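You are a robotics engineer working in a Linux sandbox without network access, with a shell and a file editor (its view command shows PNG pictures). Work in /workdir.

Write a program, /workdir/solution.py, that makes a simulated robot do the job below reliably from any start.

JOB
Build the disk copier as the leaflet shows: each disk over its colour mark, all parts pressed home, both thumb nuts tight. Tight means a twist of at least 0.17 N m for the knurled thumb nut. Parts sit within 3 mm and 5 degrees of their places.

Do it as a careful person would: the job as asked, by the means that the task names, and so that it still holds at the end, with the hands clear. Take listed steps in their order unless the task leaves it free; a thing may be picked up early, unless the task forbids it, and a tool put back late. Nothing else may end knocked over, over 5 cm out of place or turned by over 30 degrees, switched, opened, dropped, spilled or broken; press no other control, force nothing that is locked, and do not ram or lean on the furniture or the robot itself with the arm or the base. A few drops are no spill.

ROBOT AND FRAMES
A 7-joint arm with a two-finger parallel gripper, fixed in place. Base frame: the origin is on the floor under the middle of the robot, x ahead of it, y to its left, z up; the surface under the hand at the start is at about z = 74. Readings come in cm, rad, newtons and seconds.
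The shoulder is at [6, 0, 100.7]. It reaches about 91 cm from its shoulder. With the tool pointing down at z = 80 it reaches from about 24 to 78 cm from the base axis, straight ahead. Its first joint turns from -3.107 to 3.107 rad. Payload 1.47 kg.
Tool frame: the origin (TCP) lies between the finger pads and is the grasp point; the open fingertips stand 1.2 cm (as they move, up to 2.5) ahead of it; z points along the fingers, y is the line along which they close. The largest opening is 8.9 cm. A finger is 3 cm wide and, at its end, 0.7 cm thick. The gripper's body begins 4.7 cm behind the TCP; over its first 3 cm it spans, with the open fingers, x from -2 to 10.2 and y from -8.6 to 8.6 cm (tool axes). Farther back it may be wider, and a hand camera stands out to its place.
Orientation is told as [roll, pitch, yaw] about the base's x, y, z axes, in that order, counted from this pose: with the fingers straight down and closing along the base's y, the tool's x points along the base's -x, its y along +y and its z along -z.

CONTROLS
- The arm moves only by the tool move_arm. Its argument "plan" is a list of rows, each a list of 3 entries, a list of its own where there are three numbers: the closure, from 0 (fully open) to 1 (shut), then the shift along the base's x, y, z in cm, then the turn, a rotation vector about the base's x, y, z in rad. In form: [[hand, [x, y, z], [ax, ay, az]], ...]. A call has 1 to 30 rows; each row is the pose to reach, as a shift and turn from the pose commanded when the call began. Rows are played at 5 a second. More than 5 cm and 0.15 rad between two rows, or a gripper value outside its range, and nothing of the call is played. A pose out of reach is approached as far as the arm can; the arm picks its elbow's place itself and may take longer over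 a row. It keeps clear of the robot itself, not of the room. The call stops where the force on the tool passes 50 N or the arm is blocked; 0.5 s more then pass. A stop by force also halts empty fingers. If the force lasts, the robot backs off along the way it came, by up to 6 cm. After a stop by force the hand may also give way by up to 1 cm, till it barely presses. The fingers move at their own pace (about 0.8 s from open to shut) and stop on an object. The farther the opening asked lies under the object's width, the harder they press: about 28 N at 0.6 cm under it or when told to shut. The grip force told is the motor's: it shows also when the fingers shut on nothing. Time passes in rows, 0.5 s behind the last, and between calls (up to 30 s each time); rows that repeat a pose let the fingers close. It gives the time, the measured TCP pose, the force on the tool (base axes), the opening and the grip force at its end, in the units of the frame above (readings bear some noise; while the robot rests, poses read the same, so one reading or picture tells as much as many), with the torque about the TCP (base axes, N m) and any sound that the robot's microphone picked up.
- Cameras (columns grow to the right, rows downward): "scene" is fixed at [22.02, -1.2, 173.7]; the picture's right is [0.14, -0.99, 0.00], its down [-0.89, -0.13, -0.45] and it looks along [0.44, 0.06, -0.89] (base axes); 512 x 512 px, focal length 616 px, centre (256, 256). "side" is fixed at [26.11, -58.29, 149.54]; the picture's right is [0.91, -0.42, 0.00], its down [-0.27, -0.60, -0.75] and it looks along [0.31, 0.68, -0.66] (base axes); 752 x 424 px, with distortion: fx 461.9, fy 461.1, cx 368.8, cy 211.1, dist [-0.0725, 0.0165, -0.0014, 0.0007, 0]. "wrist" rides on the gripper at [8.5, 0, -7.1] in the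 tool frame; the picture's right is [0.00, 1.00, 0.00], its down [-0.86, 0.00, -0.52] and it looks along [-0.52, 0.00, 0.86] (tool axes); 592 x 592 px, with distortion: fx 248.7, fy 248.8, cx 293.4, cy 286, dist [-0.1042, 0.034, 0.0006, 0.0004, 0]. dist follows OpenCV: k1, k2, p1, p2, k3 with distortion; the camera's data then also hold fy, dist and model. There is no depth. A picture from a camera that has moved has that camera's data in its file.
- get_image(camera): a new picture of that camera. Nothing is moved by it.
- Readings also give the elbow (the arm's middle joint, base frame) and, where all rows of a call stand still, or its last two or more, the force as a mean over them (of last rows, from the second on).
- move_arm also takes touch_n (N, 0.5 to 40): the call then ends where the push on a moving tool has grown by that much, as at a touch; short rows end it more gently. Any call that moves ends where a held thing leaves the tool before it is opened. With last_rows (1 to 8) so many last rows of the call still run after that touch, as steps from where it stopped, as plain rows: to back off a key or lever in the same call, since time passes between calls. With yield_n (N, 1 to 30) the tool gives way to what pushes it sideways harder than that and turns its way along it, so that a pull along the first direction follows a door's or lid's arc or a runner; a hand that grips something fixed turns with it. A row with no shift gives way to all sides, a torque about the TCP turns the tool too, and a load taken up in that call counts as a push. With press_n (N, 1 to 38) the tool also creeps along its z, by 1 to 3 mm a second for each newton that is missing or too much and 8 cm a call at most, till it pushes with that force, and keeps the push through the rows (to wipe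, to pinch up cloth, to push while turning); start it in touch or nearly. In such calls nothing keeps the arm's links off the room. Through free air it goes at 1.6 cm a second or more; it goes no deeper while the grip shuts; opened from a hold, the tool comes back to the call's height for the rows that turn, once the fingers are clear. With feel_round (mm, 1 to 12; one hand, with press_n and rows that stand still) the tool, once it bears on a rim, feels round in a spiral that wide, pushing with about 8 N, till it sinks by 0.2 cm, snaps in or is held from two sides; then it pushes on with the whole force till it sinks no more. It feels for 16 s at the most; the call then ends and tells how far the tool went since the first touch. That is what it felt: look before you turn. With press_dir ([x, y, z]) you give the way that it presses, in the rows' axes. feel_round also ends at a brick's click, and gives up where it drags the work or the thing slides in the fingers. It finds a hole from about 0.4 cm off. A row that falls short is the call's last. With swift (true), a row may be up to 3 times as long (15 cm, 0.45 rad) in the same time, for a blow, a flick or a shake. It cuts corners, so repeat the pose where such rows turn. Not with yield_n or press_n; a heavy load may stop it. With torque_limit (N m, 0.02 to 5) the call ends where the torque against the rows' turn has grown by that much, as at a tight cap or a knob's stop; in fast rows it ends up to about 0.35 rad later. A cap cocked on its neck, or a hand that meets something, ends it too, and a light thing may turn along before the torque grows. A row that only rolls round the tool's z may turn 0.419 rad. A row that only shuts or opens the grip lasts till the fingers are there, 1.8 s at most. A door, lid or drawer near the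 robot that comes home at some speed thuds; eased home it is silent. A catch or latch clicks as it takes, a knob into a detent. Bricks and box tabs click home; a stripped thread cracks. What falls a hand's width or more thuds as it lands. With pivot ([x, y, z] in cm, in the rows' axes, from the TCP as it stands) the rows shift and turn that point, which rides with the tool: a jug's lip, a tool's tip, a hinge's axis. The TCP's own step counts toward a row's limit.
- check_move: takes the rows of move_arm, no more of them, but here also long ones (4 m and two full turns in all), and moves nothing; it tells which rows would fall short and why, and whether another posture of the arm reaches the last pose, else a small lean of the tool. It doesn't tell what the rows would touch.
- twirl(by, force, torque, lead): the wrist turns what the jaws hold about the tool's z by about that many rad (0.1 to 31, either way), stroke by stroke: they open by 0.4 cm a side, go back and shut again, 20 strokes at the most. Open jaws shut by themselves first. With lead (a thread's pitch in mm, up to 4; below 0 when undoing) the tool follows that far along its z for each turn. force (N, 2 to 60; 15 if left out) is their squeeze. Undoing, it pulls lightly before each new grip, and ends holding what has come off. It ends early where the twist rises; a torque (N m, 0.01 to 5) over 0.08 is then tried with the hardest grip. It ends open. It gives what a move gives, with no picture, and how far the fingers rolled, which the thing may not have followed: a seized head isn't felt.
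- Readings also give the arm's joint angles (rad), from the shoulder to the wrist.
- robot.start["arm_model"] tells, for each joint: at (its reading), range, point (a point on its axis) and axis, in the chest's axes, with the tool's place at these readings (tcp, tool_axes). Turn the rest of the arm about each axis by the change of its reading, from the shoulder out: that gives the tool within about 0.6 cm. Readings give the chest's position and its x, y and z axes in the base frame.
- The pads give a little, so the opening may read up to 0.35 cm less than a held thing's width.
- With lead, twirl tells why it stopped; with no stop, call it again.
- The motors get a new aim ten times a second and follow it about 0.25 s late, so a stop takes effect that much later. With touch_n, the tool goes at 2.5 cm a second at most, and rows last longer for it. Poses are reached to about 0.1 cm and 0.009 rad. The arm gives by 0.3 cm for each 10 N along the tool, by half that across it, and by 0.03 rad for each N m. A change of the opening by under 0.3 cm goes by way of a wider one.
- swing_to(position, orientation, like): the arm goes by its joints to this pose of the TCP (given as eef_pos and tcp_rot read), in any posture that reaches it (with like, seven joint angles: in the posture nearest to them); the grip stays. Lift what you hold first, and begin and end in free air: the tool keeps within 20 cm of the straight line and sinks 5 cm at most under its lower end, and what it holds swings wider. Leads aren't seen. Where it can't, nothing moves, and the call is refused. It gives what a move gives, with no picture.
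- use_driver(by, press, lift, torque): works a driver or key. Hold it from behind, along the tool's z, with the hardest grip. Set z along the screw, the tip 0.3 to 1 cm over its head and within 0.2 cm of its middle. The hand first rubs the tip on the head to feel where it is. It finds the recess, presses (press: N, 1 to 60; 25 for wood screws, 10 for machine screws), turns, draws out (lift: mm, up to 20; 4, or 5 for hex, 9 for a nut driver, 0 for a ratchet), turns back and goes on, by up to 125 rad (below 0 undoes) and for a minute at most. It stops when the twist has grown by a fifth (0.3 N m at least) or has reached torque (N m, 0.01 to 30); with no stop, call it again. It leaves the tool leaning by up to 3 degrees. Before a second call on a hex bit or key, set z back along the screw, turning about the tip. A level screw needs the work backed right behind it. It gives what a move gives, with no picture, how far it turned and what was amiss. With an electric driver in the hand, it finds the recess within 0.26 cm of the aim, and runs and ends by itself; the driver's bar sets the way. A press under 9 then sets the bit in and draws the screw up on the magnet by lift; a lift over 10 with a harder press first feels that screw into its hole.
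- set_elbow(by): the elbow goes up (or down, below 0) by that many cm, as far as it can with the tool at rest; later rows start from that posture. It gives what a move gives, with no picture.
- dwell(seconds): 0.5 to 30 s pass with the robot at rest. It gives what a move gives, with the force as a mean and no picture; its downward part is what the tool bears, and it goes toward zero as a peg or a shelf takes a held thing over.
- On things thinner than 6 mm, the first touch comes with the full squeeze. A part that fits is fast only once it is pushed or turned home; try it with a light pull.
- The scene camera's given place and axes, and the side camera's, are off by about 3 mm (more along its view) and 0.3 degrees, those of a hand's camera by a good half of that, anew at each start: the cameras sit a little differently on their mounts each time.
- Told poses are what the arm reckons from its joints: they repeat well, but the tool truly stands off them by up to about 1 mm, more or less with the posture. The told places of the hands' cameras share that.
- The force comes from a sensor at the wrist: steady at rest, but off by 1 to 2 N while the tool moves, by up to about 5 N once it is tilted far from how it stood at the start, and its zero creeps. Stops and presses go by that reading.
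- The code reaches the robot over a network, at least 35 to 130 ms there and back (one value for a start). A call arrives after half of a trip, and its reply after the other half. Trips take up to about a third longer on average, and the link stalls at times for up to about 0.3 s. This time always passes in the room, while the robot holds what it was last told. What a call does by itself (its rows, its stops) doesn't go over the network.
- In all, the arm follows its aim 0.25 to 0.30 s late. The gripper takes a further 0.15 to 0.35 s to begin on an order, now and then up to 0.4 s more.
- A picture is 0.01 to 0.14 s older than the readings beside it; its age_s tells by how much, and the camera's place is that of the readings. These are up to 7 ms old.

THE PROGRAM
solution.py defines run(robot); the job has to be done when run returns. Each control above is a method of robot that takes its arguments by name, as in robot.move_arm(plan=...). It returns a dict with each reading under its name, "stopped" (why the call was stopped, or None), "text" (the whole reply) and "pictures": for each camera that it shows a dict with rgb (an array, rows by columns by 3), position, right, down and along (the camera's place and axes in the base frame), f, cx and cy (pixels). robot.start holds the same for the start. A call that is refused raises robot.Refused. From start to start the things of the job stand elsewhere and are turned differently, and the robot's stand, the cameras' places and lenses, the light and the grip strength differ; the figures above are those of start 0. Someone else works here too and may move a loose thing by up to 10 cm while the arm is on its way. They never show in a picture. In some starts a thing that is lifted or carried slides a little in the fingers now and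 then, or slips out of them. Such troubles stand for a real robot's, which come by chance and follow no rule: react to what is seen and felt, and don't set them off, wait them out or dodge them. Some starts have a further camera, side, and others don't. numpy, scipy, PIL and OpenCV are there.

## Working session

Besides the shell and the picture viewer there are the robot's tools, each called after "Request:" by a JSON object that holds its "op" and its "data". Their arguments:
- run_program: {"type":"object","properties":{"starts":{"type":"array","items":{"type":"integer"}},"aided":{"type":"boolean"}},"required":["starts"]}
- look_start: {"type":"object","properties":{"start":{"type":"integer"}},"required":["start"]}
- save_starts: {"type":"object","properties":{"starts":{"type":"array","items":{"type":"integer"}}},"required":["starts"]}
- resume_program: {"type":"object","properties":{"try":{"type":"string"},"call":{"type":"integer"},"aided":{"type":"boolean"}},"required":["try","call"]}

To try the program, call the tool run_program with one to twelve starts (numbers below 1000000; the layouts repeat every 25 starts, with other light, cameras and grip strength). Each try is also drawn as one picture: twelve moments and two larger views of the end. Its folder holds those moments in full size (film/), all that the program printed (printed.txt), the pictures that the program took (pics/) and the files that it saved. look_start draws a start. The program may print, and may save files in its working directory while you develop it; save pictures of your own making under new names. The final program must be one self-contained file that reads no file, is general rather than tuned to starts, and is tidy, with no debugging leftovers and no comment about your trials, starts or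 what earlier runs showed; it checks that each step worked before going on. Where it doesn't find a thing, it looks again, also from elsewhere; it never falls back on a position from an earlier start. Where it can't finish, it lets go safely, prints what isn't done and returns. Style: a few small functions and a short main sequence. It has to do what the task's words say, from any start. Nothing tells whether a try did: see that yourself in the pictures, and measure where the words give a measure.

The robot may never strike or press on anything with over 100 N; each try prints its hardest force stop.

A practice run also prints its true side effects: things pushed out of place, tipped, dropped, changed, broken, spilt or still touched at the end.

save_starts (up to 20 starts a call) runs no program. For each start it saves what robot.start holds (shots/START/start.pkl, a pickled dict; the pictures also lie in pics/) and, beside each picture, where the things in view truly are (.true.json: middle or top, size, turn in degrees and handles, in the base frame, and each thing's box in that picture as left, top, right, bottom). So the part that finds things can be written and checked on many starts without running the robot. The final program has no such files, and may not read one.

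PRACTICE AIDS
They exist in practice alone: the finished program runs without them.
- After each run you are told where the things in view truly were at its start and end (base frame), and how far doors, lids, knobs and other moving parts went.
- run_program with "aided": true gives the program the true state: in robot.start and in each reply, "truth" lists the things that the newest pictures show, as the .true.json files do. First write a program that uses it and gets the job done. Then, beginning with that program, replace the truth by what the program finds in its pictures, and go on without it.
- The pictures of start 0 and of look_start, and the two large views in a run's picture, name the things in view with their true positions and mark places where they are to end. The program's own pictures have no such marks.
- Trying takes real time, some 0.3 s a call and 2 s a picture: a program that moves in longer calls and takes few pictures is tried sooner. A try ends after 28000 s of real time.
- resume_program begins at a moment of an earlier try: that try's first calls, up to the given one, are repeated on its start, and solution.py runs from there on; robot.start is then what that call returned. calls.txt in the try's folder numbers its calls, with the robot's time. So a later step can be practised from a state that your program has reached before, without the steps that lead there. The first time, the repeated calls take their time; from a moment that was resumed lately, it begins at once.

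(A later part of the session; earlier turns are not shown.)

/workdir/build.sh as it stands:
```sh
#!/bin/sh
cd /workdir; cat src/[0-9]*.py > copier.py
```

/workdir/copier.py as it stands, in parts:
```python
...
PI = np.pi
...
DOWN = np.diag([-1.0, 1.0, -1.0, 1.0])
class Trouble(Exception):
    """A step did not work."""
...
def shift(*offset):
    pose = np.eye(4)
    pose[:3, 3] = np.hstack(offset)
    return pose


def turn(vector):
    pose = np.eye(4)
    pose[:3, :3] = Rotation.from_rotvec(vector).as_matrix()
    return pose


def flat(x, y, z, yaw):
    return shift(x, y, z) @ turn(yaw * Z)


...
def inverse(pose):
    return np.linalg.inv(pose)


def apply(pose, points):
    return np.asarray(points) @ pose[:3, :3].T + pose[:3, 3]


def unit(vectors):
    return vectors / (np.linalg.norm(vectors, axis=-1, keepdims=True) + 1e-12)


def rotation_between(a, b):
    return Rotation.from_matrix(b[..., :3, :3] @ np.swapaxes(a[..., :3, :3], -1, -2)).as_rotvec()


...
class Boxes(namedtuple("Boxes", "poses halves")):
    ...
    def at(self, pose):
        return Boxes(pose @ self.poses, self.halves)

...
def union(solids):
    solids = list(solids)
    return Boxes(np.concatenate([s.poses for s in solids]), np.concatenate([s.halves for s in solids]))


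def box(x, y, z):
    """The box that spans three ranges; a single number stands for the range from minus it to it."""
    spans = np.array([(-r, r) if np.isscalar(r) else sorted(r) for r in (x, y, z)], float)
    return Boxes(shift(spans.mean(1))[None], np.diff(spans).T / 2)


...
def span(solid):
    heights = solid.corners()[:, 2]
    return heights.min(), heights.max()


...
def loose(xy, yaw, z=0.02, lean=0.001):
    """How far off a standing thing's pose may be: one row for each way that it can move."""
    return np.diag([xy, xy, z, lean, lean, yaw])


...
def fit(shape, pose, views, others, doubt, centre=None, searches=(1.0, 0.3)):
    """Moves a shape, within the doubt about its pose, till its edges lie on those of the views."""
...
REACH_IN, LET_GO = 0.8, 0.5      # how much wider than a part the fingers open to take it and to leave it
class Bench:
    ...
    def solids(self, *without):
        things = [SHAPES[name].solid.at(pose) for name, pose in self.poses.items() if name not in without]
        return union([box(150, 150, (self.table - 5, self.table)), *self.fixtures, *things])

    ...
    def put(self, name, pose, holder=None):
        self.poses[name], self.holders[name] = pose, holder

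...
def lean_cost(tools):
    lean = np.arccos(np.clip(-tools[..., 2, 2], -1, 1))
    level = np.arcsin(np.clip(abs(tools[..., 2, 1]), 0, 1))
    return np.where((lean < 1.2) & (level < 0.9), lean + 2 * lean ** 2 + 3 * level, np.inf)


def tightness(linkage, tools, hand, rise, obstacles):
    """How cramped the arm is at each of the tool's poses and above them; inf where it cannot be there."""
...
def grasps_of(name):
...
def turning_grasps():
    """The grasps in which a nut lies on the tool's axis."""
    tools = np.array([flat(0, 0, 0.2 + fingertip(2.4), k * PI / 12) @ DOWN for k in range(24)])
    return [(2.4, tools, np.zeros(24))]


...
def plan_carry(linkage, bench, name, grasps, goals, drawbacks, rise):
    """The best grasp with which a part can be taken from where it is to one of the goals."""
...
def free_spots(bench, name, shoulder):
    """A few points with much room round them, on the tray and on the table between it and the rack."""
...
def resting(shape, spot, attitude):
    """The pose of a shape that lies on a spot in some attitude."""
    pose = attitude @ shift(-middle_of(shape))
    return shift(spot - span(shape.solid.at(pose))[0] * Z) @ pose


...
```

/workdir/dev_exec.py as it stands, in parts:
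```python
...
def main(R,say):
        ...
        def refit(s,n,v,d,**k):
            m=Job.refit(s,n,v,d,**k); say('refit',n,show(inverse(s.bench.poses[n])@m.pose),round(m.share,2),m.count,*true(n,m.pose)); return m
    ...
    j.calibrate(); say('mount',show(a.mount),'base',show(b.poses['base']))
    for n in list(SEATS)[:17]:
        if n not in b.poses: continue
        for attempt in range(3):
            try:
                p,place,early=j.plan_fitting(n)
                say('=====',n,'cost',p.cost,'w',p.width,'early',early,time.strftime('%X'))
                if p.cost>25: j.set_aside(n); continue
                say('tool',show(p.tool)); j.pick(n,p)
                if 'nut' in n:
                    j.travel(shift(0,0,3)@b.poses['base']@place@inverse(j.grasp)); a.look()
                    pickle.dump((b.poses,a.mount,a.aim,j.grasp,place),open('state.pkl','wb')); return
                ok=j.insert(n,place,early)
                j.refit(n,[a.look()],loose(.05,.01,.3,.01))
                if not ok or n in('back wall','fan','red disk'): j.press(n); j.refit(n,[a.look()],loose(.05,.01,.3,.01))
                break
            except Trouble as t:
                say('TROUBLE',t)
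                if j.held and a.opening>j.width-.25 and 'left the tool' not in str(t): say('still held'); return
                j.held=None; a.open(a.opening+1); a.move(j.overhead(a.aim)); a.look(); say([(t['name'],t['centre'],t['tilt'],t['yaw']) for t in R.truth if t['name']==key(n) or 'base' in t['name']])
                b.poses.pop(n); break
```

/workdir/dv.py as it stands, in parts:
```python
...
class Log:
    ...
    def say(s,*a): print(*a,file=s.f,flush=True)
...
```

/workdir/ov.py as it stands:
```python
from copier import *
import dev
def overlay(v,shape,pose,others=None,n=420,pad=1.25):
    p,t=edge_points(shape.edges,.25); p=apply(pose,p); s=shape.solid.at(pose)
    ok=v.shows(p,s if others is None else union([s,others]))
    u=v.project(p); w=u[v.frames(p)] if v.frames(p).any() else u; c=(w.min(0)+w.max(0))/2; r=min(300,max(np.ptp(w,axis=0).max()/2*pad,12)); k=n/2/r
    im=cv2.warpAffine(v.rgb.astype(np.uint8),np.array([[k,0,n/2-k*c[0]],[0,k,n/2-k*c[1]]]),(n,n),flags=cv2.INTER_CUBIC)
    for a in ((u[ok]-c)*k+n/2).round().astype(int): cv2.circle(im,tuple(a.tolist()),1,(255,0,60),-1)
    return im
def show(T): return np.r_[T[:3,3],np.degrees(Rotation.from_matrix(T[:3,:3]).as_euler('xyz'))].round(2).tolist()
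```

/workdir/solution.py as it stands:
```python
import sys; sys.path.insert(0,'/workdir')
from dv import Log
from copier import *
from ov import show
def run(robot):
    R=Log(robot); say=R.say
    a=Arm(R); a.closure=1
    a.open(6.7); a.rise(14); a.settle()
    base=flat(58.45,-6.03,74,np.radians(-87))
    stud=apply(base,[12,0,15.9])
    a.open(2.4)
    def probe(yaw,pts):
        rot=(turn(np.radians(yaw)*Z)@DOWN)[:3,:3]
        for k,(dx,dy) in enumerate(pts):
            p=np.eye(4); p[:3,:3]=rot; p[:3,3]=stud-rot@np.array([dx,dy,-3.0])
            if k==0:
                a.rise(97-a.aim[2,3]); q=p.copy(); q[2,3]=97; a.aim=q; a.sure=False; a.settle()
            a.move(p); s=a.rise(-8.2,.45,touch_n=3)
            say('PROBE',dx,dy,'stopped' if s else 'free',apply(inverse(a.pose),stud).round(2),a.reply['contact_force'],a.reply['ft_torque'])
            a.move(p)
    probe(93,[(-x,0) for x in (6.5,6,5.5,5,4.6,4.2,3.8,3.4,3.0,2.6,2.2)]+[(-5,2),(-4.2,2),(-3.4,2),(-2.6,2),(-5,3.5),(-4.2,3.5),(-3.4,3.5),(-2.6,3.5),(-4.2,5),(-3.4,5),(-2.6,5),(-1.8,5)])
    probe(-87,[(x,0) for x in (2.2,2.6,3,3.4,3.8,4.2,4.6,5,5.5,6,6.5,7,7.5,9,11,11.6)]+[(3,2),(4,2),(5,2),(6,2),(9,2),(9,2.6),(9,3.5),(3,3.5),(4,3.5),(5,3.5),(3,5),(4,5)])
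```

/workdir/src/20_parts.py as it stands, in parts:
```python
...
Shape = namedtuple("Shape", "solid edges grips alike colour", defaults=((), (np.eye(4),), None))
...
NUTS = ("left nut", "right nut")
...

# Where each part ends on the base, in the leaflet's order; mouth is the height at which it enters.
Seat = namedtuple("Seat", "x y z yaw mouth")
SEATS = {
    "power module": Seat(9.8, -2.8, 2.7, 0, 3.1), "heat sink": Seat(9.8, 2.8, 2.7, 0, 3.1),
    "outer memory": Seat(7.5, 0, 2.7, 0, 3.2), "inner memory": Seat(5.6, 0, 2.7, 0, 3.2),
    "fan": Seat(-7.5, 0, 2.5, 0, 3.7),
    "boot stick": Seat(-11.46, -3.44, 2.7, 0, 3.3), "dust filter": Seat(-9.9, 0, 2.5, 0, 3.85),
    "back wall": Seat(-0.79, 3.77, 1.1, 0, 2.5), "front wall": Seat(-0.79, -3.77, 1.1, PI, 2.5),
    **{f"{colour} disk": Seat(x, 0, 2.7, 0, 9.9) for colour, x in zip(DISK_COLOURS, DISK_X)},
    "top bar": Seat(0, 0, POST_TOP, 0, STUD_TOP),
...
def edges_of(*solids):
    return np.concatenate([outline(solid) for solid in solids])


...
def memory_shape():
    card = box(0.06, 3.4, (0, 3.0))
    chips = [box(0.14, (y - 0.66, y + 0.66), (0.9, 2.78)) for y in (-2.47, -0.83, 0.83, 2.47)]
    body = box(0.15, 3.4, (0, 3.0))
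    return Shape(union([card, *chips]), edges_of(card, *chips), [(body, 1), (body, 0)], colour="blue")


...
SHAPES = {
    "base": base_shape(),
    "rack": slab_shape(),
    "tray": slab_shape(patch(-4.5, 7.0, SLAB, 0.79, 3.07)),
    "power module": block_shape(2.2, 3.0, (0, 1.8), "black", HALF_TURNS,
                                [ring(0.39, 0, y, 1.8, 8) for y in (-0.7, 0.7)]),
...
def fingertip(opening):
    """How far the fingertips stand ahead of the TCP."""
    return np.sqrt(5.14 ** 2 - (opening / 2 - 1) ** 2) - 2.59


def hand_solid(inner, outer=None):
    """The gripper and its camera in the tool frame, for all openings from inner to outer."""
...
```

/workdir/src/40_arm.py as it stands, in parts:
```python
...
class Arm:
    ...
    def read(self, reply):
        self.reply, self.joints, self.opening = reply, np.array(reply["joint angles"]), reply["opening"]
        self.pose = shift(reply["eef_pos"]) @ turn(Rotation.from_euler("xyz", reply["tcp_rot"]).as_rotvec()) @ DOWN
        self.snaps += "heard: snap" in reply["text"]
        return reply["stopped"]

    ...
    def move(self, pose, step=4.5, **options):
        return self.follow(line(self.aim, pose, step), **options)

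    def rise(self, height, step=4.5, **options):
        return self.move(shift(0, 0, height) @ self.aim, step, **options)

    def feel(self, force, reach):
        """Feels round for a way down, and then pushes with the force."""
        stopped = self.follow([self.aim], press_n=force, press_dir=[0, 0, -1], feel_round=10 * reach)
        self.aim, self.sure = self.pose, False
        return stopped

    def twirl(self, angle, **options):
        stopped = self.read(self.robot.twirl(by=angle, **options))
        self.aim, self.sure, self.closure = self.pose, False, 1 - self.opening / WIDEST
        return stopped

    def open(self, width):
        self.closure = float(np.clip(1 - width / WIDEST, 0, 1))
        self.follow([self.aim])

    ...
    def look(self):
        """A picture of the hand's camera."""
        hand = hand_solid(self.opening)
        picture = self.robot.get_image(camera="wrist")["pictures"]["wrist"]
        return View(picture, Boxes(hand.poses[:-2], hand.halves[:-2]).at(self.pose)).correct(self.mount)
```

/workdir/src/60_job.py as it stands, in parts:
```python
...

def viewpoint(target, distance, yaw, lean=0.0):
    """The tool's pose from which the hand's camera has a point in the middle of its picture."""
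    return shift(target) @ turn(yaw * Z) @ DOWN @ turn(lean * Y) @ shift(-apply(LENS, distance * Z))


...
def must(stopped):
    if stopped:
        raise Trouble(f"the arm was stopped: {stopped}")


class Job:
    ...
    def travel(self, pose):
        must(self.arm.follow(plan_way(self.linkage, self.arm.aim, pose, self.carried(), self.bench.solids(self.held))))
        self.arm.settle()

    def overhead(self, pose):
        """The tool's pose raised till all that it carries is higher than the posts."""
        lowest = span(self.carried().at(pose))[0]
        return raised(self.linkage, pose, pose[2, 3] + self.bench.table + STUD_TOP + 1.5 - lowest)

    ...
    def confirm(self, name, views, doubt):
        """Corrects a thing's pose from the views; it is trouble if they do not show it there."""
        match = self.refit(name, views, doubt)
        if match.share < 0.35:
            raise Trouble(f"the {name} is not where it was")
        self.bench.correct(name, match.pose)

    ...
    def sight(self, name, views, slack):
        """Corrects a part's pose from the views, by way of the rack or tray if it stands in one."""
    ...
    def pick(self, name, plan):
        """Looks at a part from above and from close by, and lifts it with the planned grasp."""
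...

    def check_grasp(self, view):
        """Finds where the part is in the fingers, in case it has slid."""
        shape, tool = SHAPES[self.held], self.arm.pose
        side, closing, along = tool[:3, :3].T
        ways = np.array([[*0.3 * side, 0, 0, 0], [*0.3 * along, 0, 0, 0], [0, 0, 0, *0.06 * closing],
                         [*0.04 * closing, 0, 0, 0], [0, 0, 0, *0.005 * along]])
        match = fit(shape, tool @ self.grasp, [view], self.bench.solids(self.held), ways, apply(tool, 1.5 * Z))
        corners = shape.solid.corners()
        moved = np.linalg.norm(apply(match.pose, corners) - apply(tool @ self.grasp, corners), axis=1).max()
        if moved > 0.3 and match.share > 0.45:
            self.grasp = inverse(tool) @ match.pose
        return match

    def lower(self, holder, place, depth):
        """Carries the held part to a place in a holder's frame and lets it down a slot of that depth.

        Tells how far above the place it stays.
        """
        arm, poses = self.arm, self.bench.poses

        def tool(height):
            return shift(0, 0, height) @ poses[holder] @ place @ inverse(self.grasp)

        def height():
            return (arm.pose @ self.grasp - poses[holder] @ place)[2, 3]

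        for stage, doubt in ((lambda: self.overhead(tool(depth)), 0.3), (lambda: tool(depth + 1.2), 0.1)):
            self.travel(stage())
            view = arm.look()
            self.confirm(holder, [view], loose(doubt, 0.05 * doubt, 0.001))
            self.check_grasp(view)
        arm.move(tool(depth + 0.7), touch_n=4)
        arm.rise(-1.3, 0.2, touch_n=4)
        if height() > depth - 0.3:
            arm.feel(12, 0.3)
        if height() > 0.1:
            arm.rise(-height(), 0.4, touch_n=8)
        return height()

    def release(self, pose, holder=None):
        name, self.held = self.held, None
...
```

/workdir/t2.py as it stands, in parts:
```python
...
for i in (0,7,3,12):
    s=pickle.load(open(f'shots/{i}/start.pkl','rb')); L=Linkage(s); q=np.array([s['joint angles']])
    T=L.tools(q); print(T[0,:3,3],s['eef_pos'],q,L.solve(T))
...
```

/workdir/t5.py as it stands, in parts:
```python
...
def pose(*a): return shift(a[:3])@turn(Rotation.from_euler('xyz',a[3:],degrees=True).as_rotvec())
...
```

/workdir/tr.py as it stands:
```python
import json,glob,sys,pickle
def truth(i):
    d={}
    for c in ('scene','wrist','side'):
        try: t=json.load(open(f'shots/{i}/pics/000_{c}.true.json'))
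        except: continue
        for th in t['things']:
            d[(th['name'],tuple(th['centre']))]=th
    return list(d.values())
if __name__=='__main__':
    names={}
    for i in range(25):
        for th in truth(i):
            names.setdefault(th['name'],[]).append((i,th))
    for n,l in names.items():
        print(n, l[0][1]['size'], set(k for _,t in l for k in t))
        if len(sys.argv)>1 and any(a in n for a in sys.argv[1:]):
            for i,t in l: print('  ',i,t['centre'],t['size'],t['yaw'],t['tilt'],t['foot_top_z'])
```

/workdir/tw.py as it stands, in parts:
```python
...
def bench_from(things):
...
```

View /workdir/v/a.png

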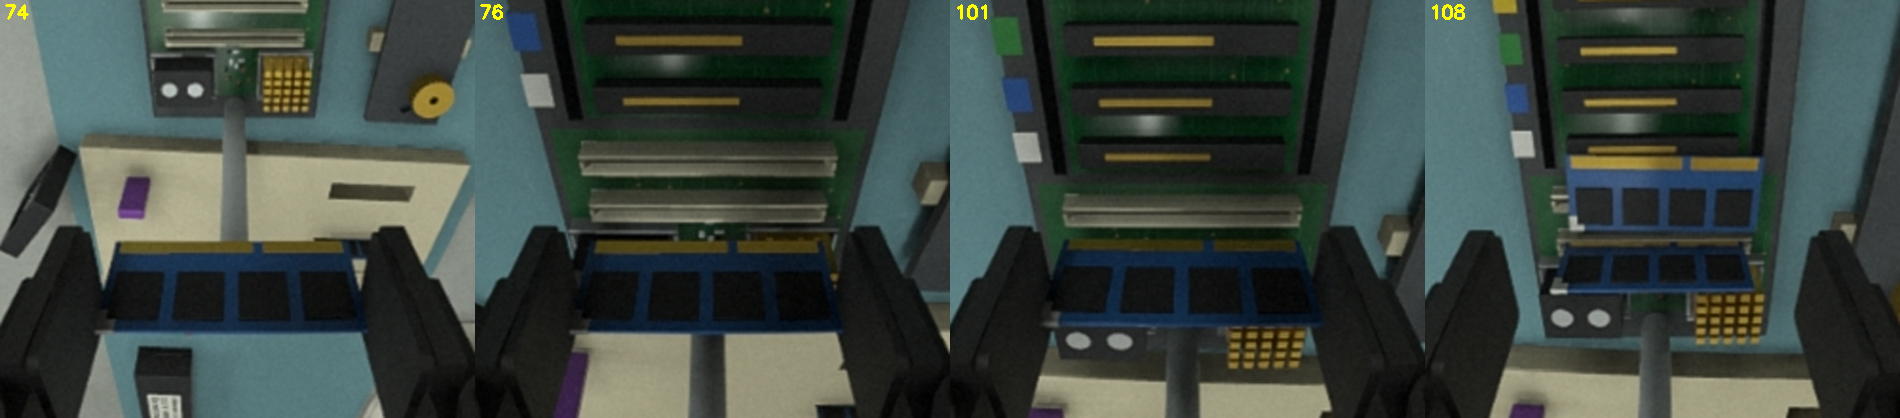

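```bash
cd /workdir; python - <<'E'
s=open('src/20_parts.py').read()
s=s.replace("""    body = box(0.15, 3.4, (0, 3.0))
    return Shape(union([card, *chips]), edges_of(card, *chips),""","""    contacts = [box(0.07, y, (0, 0.5)) for y in ((-3.25, 0.85), (1.05, 3.25))]
    body = box(0.15, 3.4, (0, 3.0))
    return Shape(union([card, *chips]), edges_of(card, *chips, *contacts),""")
s=s.replace('''# Where each part ends on the base, in the leaflet's order; mouth is the height at which it enters.
Seat = namedtuple("Seat", "x y z yaw mouth")''','''# Where each part ends on the base, in the leaflet's order; mouth is the height at which it enters.
Seat = namedtuple("Seat", "x y z yaw mouth snaps", defaults=(False,))''')
s=s.replace('Seat(9.8, -2.8, 2.7, 0, 3.1)','Seat(9.8, -2.8, 2.7, 0, 3.1, True)').replace('Seat(9.8, 2.8, 2.7, 0, 3.1)','Seat(9.8, 2.8, 2.7, 0, 3.1, True)')
s=s.replace('2.7, 0, 3.2)','2.7, 0, 3.2, True)').replace('2.7, 0, 3.3)','2.7, 0, 3.3, True)').replace('2.7, 0, 9.9)','2.7, 0, 9.9, True)')
open('src/20_parts.py','w').write(s)

s=open('src/40_arm.py').read()
a=s.index("    def feel(self"); b=s.index("    def twirl(self")
s=s[:a]+s[b:]
open('src/40_arm.py','w').write(s)

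s=open('src/60_job.py').read()
a=s.index("    def check_grasp(self")
s=s[:a]+'''    def check_grasp(self, view):
        """Finds where the part is in the fingers, in case it has slid or swung."""
        shape, tool = SHAPES[self.held], self.arm.pose
        side, closing, along = tool[:3, :3].T
        ways = np.array([[0, 0, 0.3, 0, 0, 0], [*0.04 * closing, 0, 0, 0], [*0.04 * side, 0, 0, 0], [0, 0, 0, *0.005 * along],
                         [*0.3 * side, 0, 0, 0], [0, 0, 0, *0.08 * closing]])
        slid, swung = (fit(shape, tool @ self.grasp, [view], self.bench.solids(self.held), doubt, apply(tool, 1.5 * Z))
                       for doubt in (ways[:4], ways))
        match = slid if slid.share > 0.75 * swung.share else swung
        corners = shape.solid.corners()
        moved = np.linalg.norm(apply(match.pose, corners) - apply(tool @ self.grasp, corners), axis=1).max()
        if moved > 0.25 and match.share > 0.45:
            self.grasp = inverse(tool) @ match.pose
        return match

    def lower(self, holder, place, depth, snaps):
        """Carries the held part to a place in a holder's frame, and lets it down a slot of that depth."""
        arm, poses, heard = self.arm, self.bench.poses, self.arm.snaps

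        def tool(height, nudge=(0, 0)):
            return poses[holder] @ shift(nudge, height) @ place @ inverse(self.grasp)

        def height():
            return (arm.pose @ self.grasp - poses[holder] @ place)[2, 3]

        def aim(doubt):
            view = arm.look()
            self.confirm(holder, [view], loose(doubt, 0.05 * doubt, 0.001))
            self.check_grasp(view)

        self.travel(self.overhead(tool(depth)))
        aim(0.3)
        self.travel(tool(depth + 1.2))
        for nudge in NUDGES:
            aim(0.1)
            arm.move(tool(depth + 0.6, nudge), 1.0, touch_n=4)
            arm.rise(-1.2, 0.2, touch_n=4)
            if 0.9 < height() < depth - 0.4:
                arm.rise(0.7 - height(), 0.4, touch_n=8)
            if height() < max(depth - 0.4, 0.9) and arm.snaps == heard:
                arm.rise(-max(height(), 0) - 0.6 * snaps, 0.15, touch_n=12 if snaps else 5)
            if arm.snaps > heard or height() < (0.2 if snaps and depth < 1 else min(depth - 0.5, 0.9)):
                return
            must(arm.rise(depth + 1.2 - height(), 1.5))
        raise Trouble(f"the {self.held} does not go in")

    def release(self, pose, holder=None):
        name, self.held = self.held, None
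        self.arm.open(self.arm.opening + LET_GO)
        self.bench.put(name, pose, holder)
        must(self.arm.rise(span(SHAPES[name].solid.at(pose))[1] + 2 - apply(self.arm.aim, 2.6 * Z)[2], 1.5))

    def press(self, name):
        """Presses on a part's top with the shut fingertips; tells how far above its seat it stays."""
        arm, corners = self.arm, SHAPES[name].solid.corners()
        top = apply(self.bench.poses[name], corners[corners[:, 2] > corners[:, 2].max() - 0.01].mean(0))
        tools = np.array([self.bench.seat(name) @ turn(k * PI / 4 * Z) @ DOWN @ turn(lean * axis)
                          for k in range(8) for axis in (X, Y) for lean in np.arange(-4, 5) * 0.12])
        tips = box(1.5, 0.7, (fingertip(0), fingertip(0))).corners() @ tools[:, :3, :3].swapaxes(1, 2)
        lowest = tips[..., 2:] < tips[..., 2:].min(1, keepdims=True) + 0.01
        tools[:, :3, 3] = top - (tips * lowest).sum(1) / lowest.sum(1)
        costs = tightness(self.linkage, tools, hand_solid(0), 3, self.bench.solids(name)) + lean_cost(tools)
        if costs.min() == np.inf:
            raise Trouble(f"the fingers cannot press the {name}")
        tool = tools[np.argmin(costs + 0.1 * np.linalg.norm(rotation_between(arm.aim, tools), axis=1))]
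        arm.open(0)
        self.travel(shift(0, 0, 2.5) @ tool)
        arm.rise(-3, 0.3, touch_n=4)
        arm.rise(-2.5, 0.15, touch_n=20)
        left = arm.pose[2, 3] - tool[2, 3]
        must(arm.move(shift(0, 0, 2.5) @ tool))
        return left

    def plan_fitting(self, name):
        """The plan that takes a part straight to its seat, its place there, and how early it is left."""
        seat, shape = SEATS[name], SHAPES[name]
        choices = [(flat(*seat[:4]) @ alike, early) for alike in shape.alike for early in ((0, 1.3) if "disk" in name else (0,))]
        goals = np.array([self.bench.poses["base"] @ shift(0, 0, early) @ place for place, early in choices])
        grasps = turning_grasps() if name in NUTS else grasps_of(name)
        plan = plan_carry(self.linkage, self.bench, name, grasps, goals, [1.5 * early for _, early in choices],
                          seat.mouth - seat.z + 2)
        return plan, *choices[plan.goal or 0]

    def insert(self, name, plan, place, early):
        seat, heard = SEATS[name], self.arm.snaps
        self.pick(name, plan)
        self.lower("base", shift(0, 0, early) @ place, seat.mouth - seat.z - early, seat.snaps and not early)
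        self.release(self.bench.poses["base"] @ place, "base")
        if seat.snaps and self.arm.snaps == heard:
            self.press(name)

    def set_aside(self, name):
        """Stands a part on a free spot, upright if that can be done and else on its side."""
        shape, shoulder = SHAPES[name], self.linkage.points[0]
        spots = free_spots(self.bench, name, shoulder)
        sides = [turn(k * PI / 2 * axis) for k in (-1, 1) for axis in (X, Y)]
        for attitudes in ([np.eye(4)], sides):
            goals = np.array([resting(shape, spot, turn(k * PI / 4 * Z) @ attitude)
                              for spot in spots for k in range(8) for attitude in attitudes])
            facing_away = (goals[:, :2, 2] * unit((goals[:, :3, 3] - shoulder)[:, :2])).sum(1)
            plan = plan_carry(self.linkage, self.bench, name, grasps_of(name), goals, 3 + 3 * facing_away, 3)
            if plan.cost < np.inf:
                self.pick(name, plan)
                return self.set_down(goals[plan.goal])
        raise Trouble(f"the fingers cannot get at the {name}")

    def set_down(self, pose):
        name, arm = self.held, self.arm
        self.travel(shift(0, 0, 1.5) @ pose @ inverse(self.grasp))
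        self.check_grasp(arm.look())
        arm.move(shift(0, 0, -0.7) @ pose @ inverse(self.grasp), 0.25, touch_n=3)
        self.release(pose)
        self.sight(name, [arm.look()], 0.4)
'''
s=s.replace('''def viewpoint(''','''NUDGES = [(0, 0)] + [(r * np.cos(a), r * np.sin(a)) for r, a in zip(np.linspace(0.15, 0.35, 10), 2.4 * np.arange(10))]


def viewpoint(''')
open('src/60_job.py','w').write(s)
E
./build.sh; cat > t3.py <<'E'
import sys,pickle,time
from tw import *
from tr import truth
from ov import show
class Fake:
    def __init__(s,i): s.start=pickle.load(open(f'shots/{i}/start.pkl','rb'))
for i in map(int,sys.argv[1:]):
    j=Job(Fake(i)); b=j.bench=bench_from(truth(i)); out=[]
    for n in list(SEATS)[:16]:
        if n not in b.poses: continue
        t=time.time(); p,place,early=j.plan_fitting(n)
        g=b.poses['base']@place
        out.append(f"{n.replace(' ','_')} {p.cost:.1f}"+(f" e{early}" if early else '')+(f" L{np.degrees(np.arccos(-(g@p.tool)[2,2]-1e-9)):.0f} w{p.width:.1f}" if p.tool is not None else ''))
        b.put(n,g,'base')
    print(i,' | '.join(out))
E
time python t3.py 7 4 9 0
```

```text
7 power_module 3.8 L8 w2.2 | heat_sink 4.8 L8 w2.4 | outer_memory 4.8 L8 w6.8 | inner_memory 3.6 L0 w6.8 | fan 1.8 L8 w6.0 | boot_stick 4.1 L23 w1.6 | dust_filter 3.9 L8 w2.1 | back_wall 3.0 L0 w0.8 | front_wall 2.6 L0 w0.8 | red_disk 2.1 L0 w7.0 | orange_disk 6.4 e1.3 L15 w7.0 | yellow_disk 2.4 L0 w7.0 | green_disk 2.4 L0 w7.0 | blue_disk 2.4 L0 w7.0 | white_disk 2.4 L0 w7.0 | top_bar 4.4 L8 w4.8
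4 power_module 4.2 L8 w3.0 | heat_sink 3.6 L8 w2.4 | outer_memory 4.8 L8 w6.8 | inner_memory 3.6 L0 w6.8 | fan 1.8 L8 w6.0 | boot_stick 4.1 L23 w1.6 | dust_filter 3.9 L8 w2.1 | back_wall 3.0 L0 w0.8 | front_wall 2.6 L0 w0.8 | red_disk 2.1 L0 w7.0 | orange_disk 6.4 e1.3 L15 w7.0 | yellow_disk 2.4 L0 w7.0 | green_disk 2.4 L0 w7.0 | blue_disk 2.4 L0 w7.0 | white_disk 2.4 L0 w7.0 | top_bar 7.3 L15 w4.8
9 power_module 3.8 L8 w2.2 | heat_sink 4.6 L15 w2.4 | outer_memory 4.8 L8 w6.8 | inner_memory 3.6 L0 w6.8 | fan inf | boot_stick 4.1 L23 w1.6 | dust_filter 3.9 L8 w2.1 | back_wall 3.0 L0 w0.8 | front_wall 2.6 L0 w0.8 | red_disk 2.1 L0 w7.0 | orange_disk 6.4 e1.3 L15 w7.0 | yellow_disk 2.4 L0 w7.0 | green_disk 2.4 L0 w7.0 | blue_disk 2.4 L0 w7.0 | white_disk 2.4 L0 w7.0 | top_bar 4.2 L0 w4.8
0 power_module 5.2 L8 w2.2 | heat_sink inf | outer_memory 5.4 L8 w6.8 | inner_memory 4.2 L0 w6.8 | fan 1.8 L8 w6.0 | boot_stick 4.1 L23 w1.6 | dust_filter 3.9 L8 w2.1 | back_wall 3.0 L0 w0.8 | front_wall 2.6 L0 w0.8 | red_disk 2.1 L0 w7.0 | orange_disk 6.4 e1.3 L15 w7.0 | yellow_disk 2.4 L0 w7.0 | green_disk 2.5 L0 w7.0 | blue_disk 2.4 L0 w7.0 | white_disk 2.8 L8 w7.0 | top_bar 10.3 L30 w4.8
real	1m25.176s
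user	1m25.383s
sys	0m11.570s
```

```bash
cd /workdir; python - <<'E'
s=open('dev_exec.py').read()
a=s.index("        def lower(s"); b=s.index("    seen={}")
s=s[:a]+'''        def lower(s,h,p,d,sn):
            Job.lower(s,h,p,d,sn); say('lowered',show(inverse(s.bench.poses[h]@p)@s.arm.pose@s.grasp))
        def press(s,n):
            r=Job.press(s,n); say('pressed',round(r,2)); return r
'''+s[b:]
a=s.index("                say('tool',show(p.tool))"); b=s.index("            except Trouble as t")
s=s[:a]+'''                say('tool',show(p.tool))
                if 'nut' in n:
                    j.pick(n,p); j.travel(shift(0,0,3)@b.poses['base']@place@inverse(j.grasp)); a.look()
                    pickle.dump((b.poses,b.holders,b.fixtures,a.mount,a.aim,j.grasp,place),open('state.pkl','wb')); return
                j.insert(n,p,place,early)
                j.refit(n,[a.look()],loose(.05,.01,.3,.01))
                break
'''+s[b:]
s=s.replace("say('still held'); return","say('still held'); pickle.dump((b.poses,b.holders,b.fixtures,a.mount,a.aim,j.grasp,place),open('state.pkl','wb')); return")
open('dev_exec.py','w').write(s); open('solution.py','w').write(s)
E
```

```text
(no output)
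```

Request:
{"op": "run_program", "data": {"starts": [7,32,57], "aided": true}}

```text
start 7: the program ran to its end; ended at 622 s after 353 calls; force stops 0; side effects: dc bar is still touched; picture: runs/014_start7/film.png
truly, at the start (base frame, cm): disk copier base middle [56.8, -6.0, 81.9], turned -90.0 degrees; ribbed guide wall middle [62.5, 17.6, 78.8], turned -90.0 degrees; ribbed guide wall middle [57.0, 17.6, 78.8], turned -90.0 degrees; square case fan middle [65.3, -42.1, 77.0], turned -4.0 degrees; white dust filter middle [51.3, 17.6, 78.3], turned 0.0 degrees; top bar middle [68.6, -5.9, 75.5], turned -85.0 degrees; copier memory module middle [69.3, -29.4, 76.3], turned -90.0 degrees; copier memory module middle [69.3, -33.4, 76.3], turned -90.0 degrees; gold heat sink middle [64.7, -5.8, 75.0], turned -92.0 degrees; black power module middle [48.4, -8.7, 74.9], turned -26.0 degrees; purple boot stick middle [52.8, -23.9, 77.2], turned -90.0 degrees; red disk caddy middle [71.3, 16.4, 80.1], turned -90.0 degrees; orange disk caddy middle [71.3, 23.6, 80.1], turned -90.0 degrees; yellow disk caddy middle [71.3, 11.6, 80.1], turned -90.0 degrees; green disk caddy middle [71.3, 18.8, 80.1], turned -90.0 degrees; blue disk caddy middle [71.3, 14.0, 80.1], turned -90.0 degrees
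truly, at the end (base frame, cm): disk copier base middle [56.8, -6.0, 81.9], turned -90.0 degrees; ribbed guide wall middle [60.3, -5.2, 79.4], turned -90.0 degrees; ribbed guide wall middle [53.3, -5.2, 79.4], turned 90.0 degrees; square case fan middle [56.8, 1.4, 79.5], turned 90.0 degrees; white dust filter middle [56.8, 3.8, 80.4], turned 90.0 degrees; top bar middle [56.7, -6.0, 91.8], turned -90.0 degrees; copier memory module middle [56.8, -11.6, 78.2], turned -90.0 degrees; copier memory module middle [56.8, -13.5, 78.2], turned -90.0 degrees; gold heat sink middle [59.6, -15.8, 77.7], turned -180.0 degrees; black power module middle [54.0, -15.8, 77.6], turned -90.0 degrees; purple boot stick middle [53.4, 5.3, 78.9], turned -90.0 degrees; red disk caddy middle [56.8, -1.0, 82.9], turned -90.0 degrees; orange disk caddy middle [56.8, -2.7, 82.9], turned -90.0 degrees; yellow disk caddy middle [56.8, -4.4, 82.9], turned -90.0 degrees; green disk caddy middle [56.8, -6.1, 82.9], turned -90.0 degrees; blue disk caddy middle [56.8, -7.8, 82.9], turned -90.0 degrees

start 32: the program ran to its end; ended at 603 s after 344 calls; force stops 0; side effects: dc bar is still touched; picture: runs/014_start32/film.png
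truly, at the start (base frame, cm): disk copier base middle [56.8, -6.0, 81.9], turned -90.0 degrees; ribbed guide wall middle [62.5, 17.6, 78.8], turned -90.0 degrees; ribbed guide wall middle [57.0, 17.6, 78.8], turned -90.0 degrees; square case fan middle [65.3, -42.1, 77.0], turned -4.0 degrees; white dust filter middle [51.3, 17.6, 78.3], turned 0.0 degrees; top bar middle [68.6, -5.9, 75.5], turned -85.0 degrees; copier memory module middle [69.3, -29.4, 76.3], turned -90.0 degrees; copier memory module middle [69.3, -33.4, 76.3], turned -90.0 degrees; gold heat sink middle [64.7, -5.8, 75.0], turned -92.0 degrees; black power module middle [48.4, -8.7, 74.9], turned -26.0 degrees; purple boot stick middle [52.8, -23.9, 77.2], turned -90.0 degrees; red disk caddy middle [71.3, 16.4, 80.1], turned -90.0 degrees; orange disk caddy middle [71.3, 23.6, 80.1], turned -90.0 degrees; yellow disk caddy middle [71.3, 11.6, 80.1], turned -90.0 degrees; green disk caddy middle [71.3, 18.8, 80.1], turned -90.0 degrees; blue disk caddy middle [71.3, 14.0, 80.1], turned -90.0 degrees
truly, at the end (base frame, cm): disk copier base middle [56.8, -6.0, 81.9], turned -90.0 degrees; ribbed guide wall middle [60.3, -5.3, 79.4], turned -90.0 degrees; ribbed guide wall middle [53.3, -5.3, 79.4], turned 90.0 degrees; square case fan middle [56.8, 1.4, 79.5], turned 90.0 degrees; white dust filter middle [56.8, 3.8, 80.4], turned -90.0 degrees; top bar middle [56.8, -6.0, 91.8], turned 90.0 degrees; copier memory module middle [56.8, -11.6, 78.2], turned -90.0 degrees; copier memory module middle [56.8, -13.5, 78.2], turned -90.0 degrees; gold heat sink middle [59.6, -15.8, 77.7], turned -180.0 degrees; black power module middle [54.0, -15.8, 77.6], turned -90.0 degrees; purple boot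 stick middle [53.4, 5.3, 78.9], turned -90.0 degrees; red disk caddy middle [56.8, -1.0, 82.9], turned -90.0 degrees; orange disk caddy middle [56.8, -2.7, 82.9], turned -90.0 degrees; yellow disk caddy middle [56.8, -4.4, 82.9], turned -90.0 degrees; green disk caddy middle [56.8, -6.1, 82.9], turned -90.0 degrees; blue disk caddy middle [56.8, -7.8, 82.9], turned -90.0 degrees

start 57: the program ran to its end; ended at 596 s after 334 calls; force stops 0; side effects: dc bar is still touched; picture: runs/014_start57/film.png
truly, at the start (base frame, cm): disk copier base middle [56.8, -6.0, 81.9], turned -90.0 degrees; ribbed guide wall middle [62.5, 17.6, 78.8], turned -90.0 degrees; ribbed guide wall middle [57.0, 17.6, 78.8], turned -90.0 degrees; square case fan middle [65.3, -42.1, 77.0], turned -4.0 degrees; white dust filter middle [51.3, 17.6, 78.3], turned 0.0 degrees; top bar middle [68.6, -5.9, 75.5], turned -85.0 degrees; copier memory module middle [69.3, -29.4, 76.3], turned -90.0 degrees; copier memory module middle [69.3, -33.4, 76.3], turned -90.0 degrees; gold heat sink middle [64.7, -5.8, 75.0], turned -92.0 degrees; black power module middle [48.4, -8.7, 74.9], turned -26.0 degrees; purple boot stick middle [52.8, -23.9, 77.2], turned -90.0 degrees; red disk caddy middle [71.3, 16.4, 80.1], turned -90.0 degrees; orange disk caddy middle [71.3, 23.6, 80.1], turned -90.0 degrees; yellow disk caddy middle [71.3, 11.6, 80.1], turned -90.0 degrees; green disk caddy middle [71.3, 18.8, 80.1], turned -90.0 degrees; blue disk caddy middle [71.3, 14.0, 80.1], turned -90.0 degrees
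truly, at the end (base frame, cm): disk copier base middle [56.8, -6.0, 81.9], turned -90.0 degrees; ribbed guide wall middle [60.3, -5.2, 79.4], turned -90.0 degrees; ribbed guide wall middle [53.3, -5.2, 79.4], turned 90.0 degrees; square case fan middle [56.8, 1.4, 79.5], turned 90.0 degrees; white dust filter middle [56.8, 3.8, 80.4], turned 90.0 degrees; top bar middle [56.8, -6.1, 91.8], turned 90.0 degrees; copier memory module middle [56.8, -11.6, 78.2], turned -90.0 degrees; copier memory module middle [56.8, -13.5, 78.2], turned -90.0 degrees; gold heat sink middle [59.6, -15.8, 77.7], turned -180.0 degrees; black power module middle [54.0, -15.8, 77.6], turned -90.0 degrees; purple boot stick middle [53.4, 5.3, 78.9], turned -90.0 degrees; red disk caddy middle [56.8, -1.0, 82.9], turned -90.0 degrees; orange disk caddy middle [56.8, -2.7, 82.9], turned -90.0 degrees; yellow disk caddy middle [56.8, -4.4, 82.9], turned -90.0 degrees; green disk caddy middle [56.8, -6.1, 82.9], turned -90.0 degrees; blue disk caddy middle [56.8, -7.8, 82.9], turned -90.0 degrees
```

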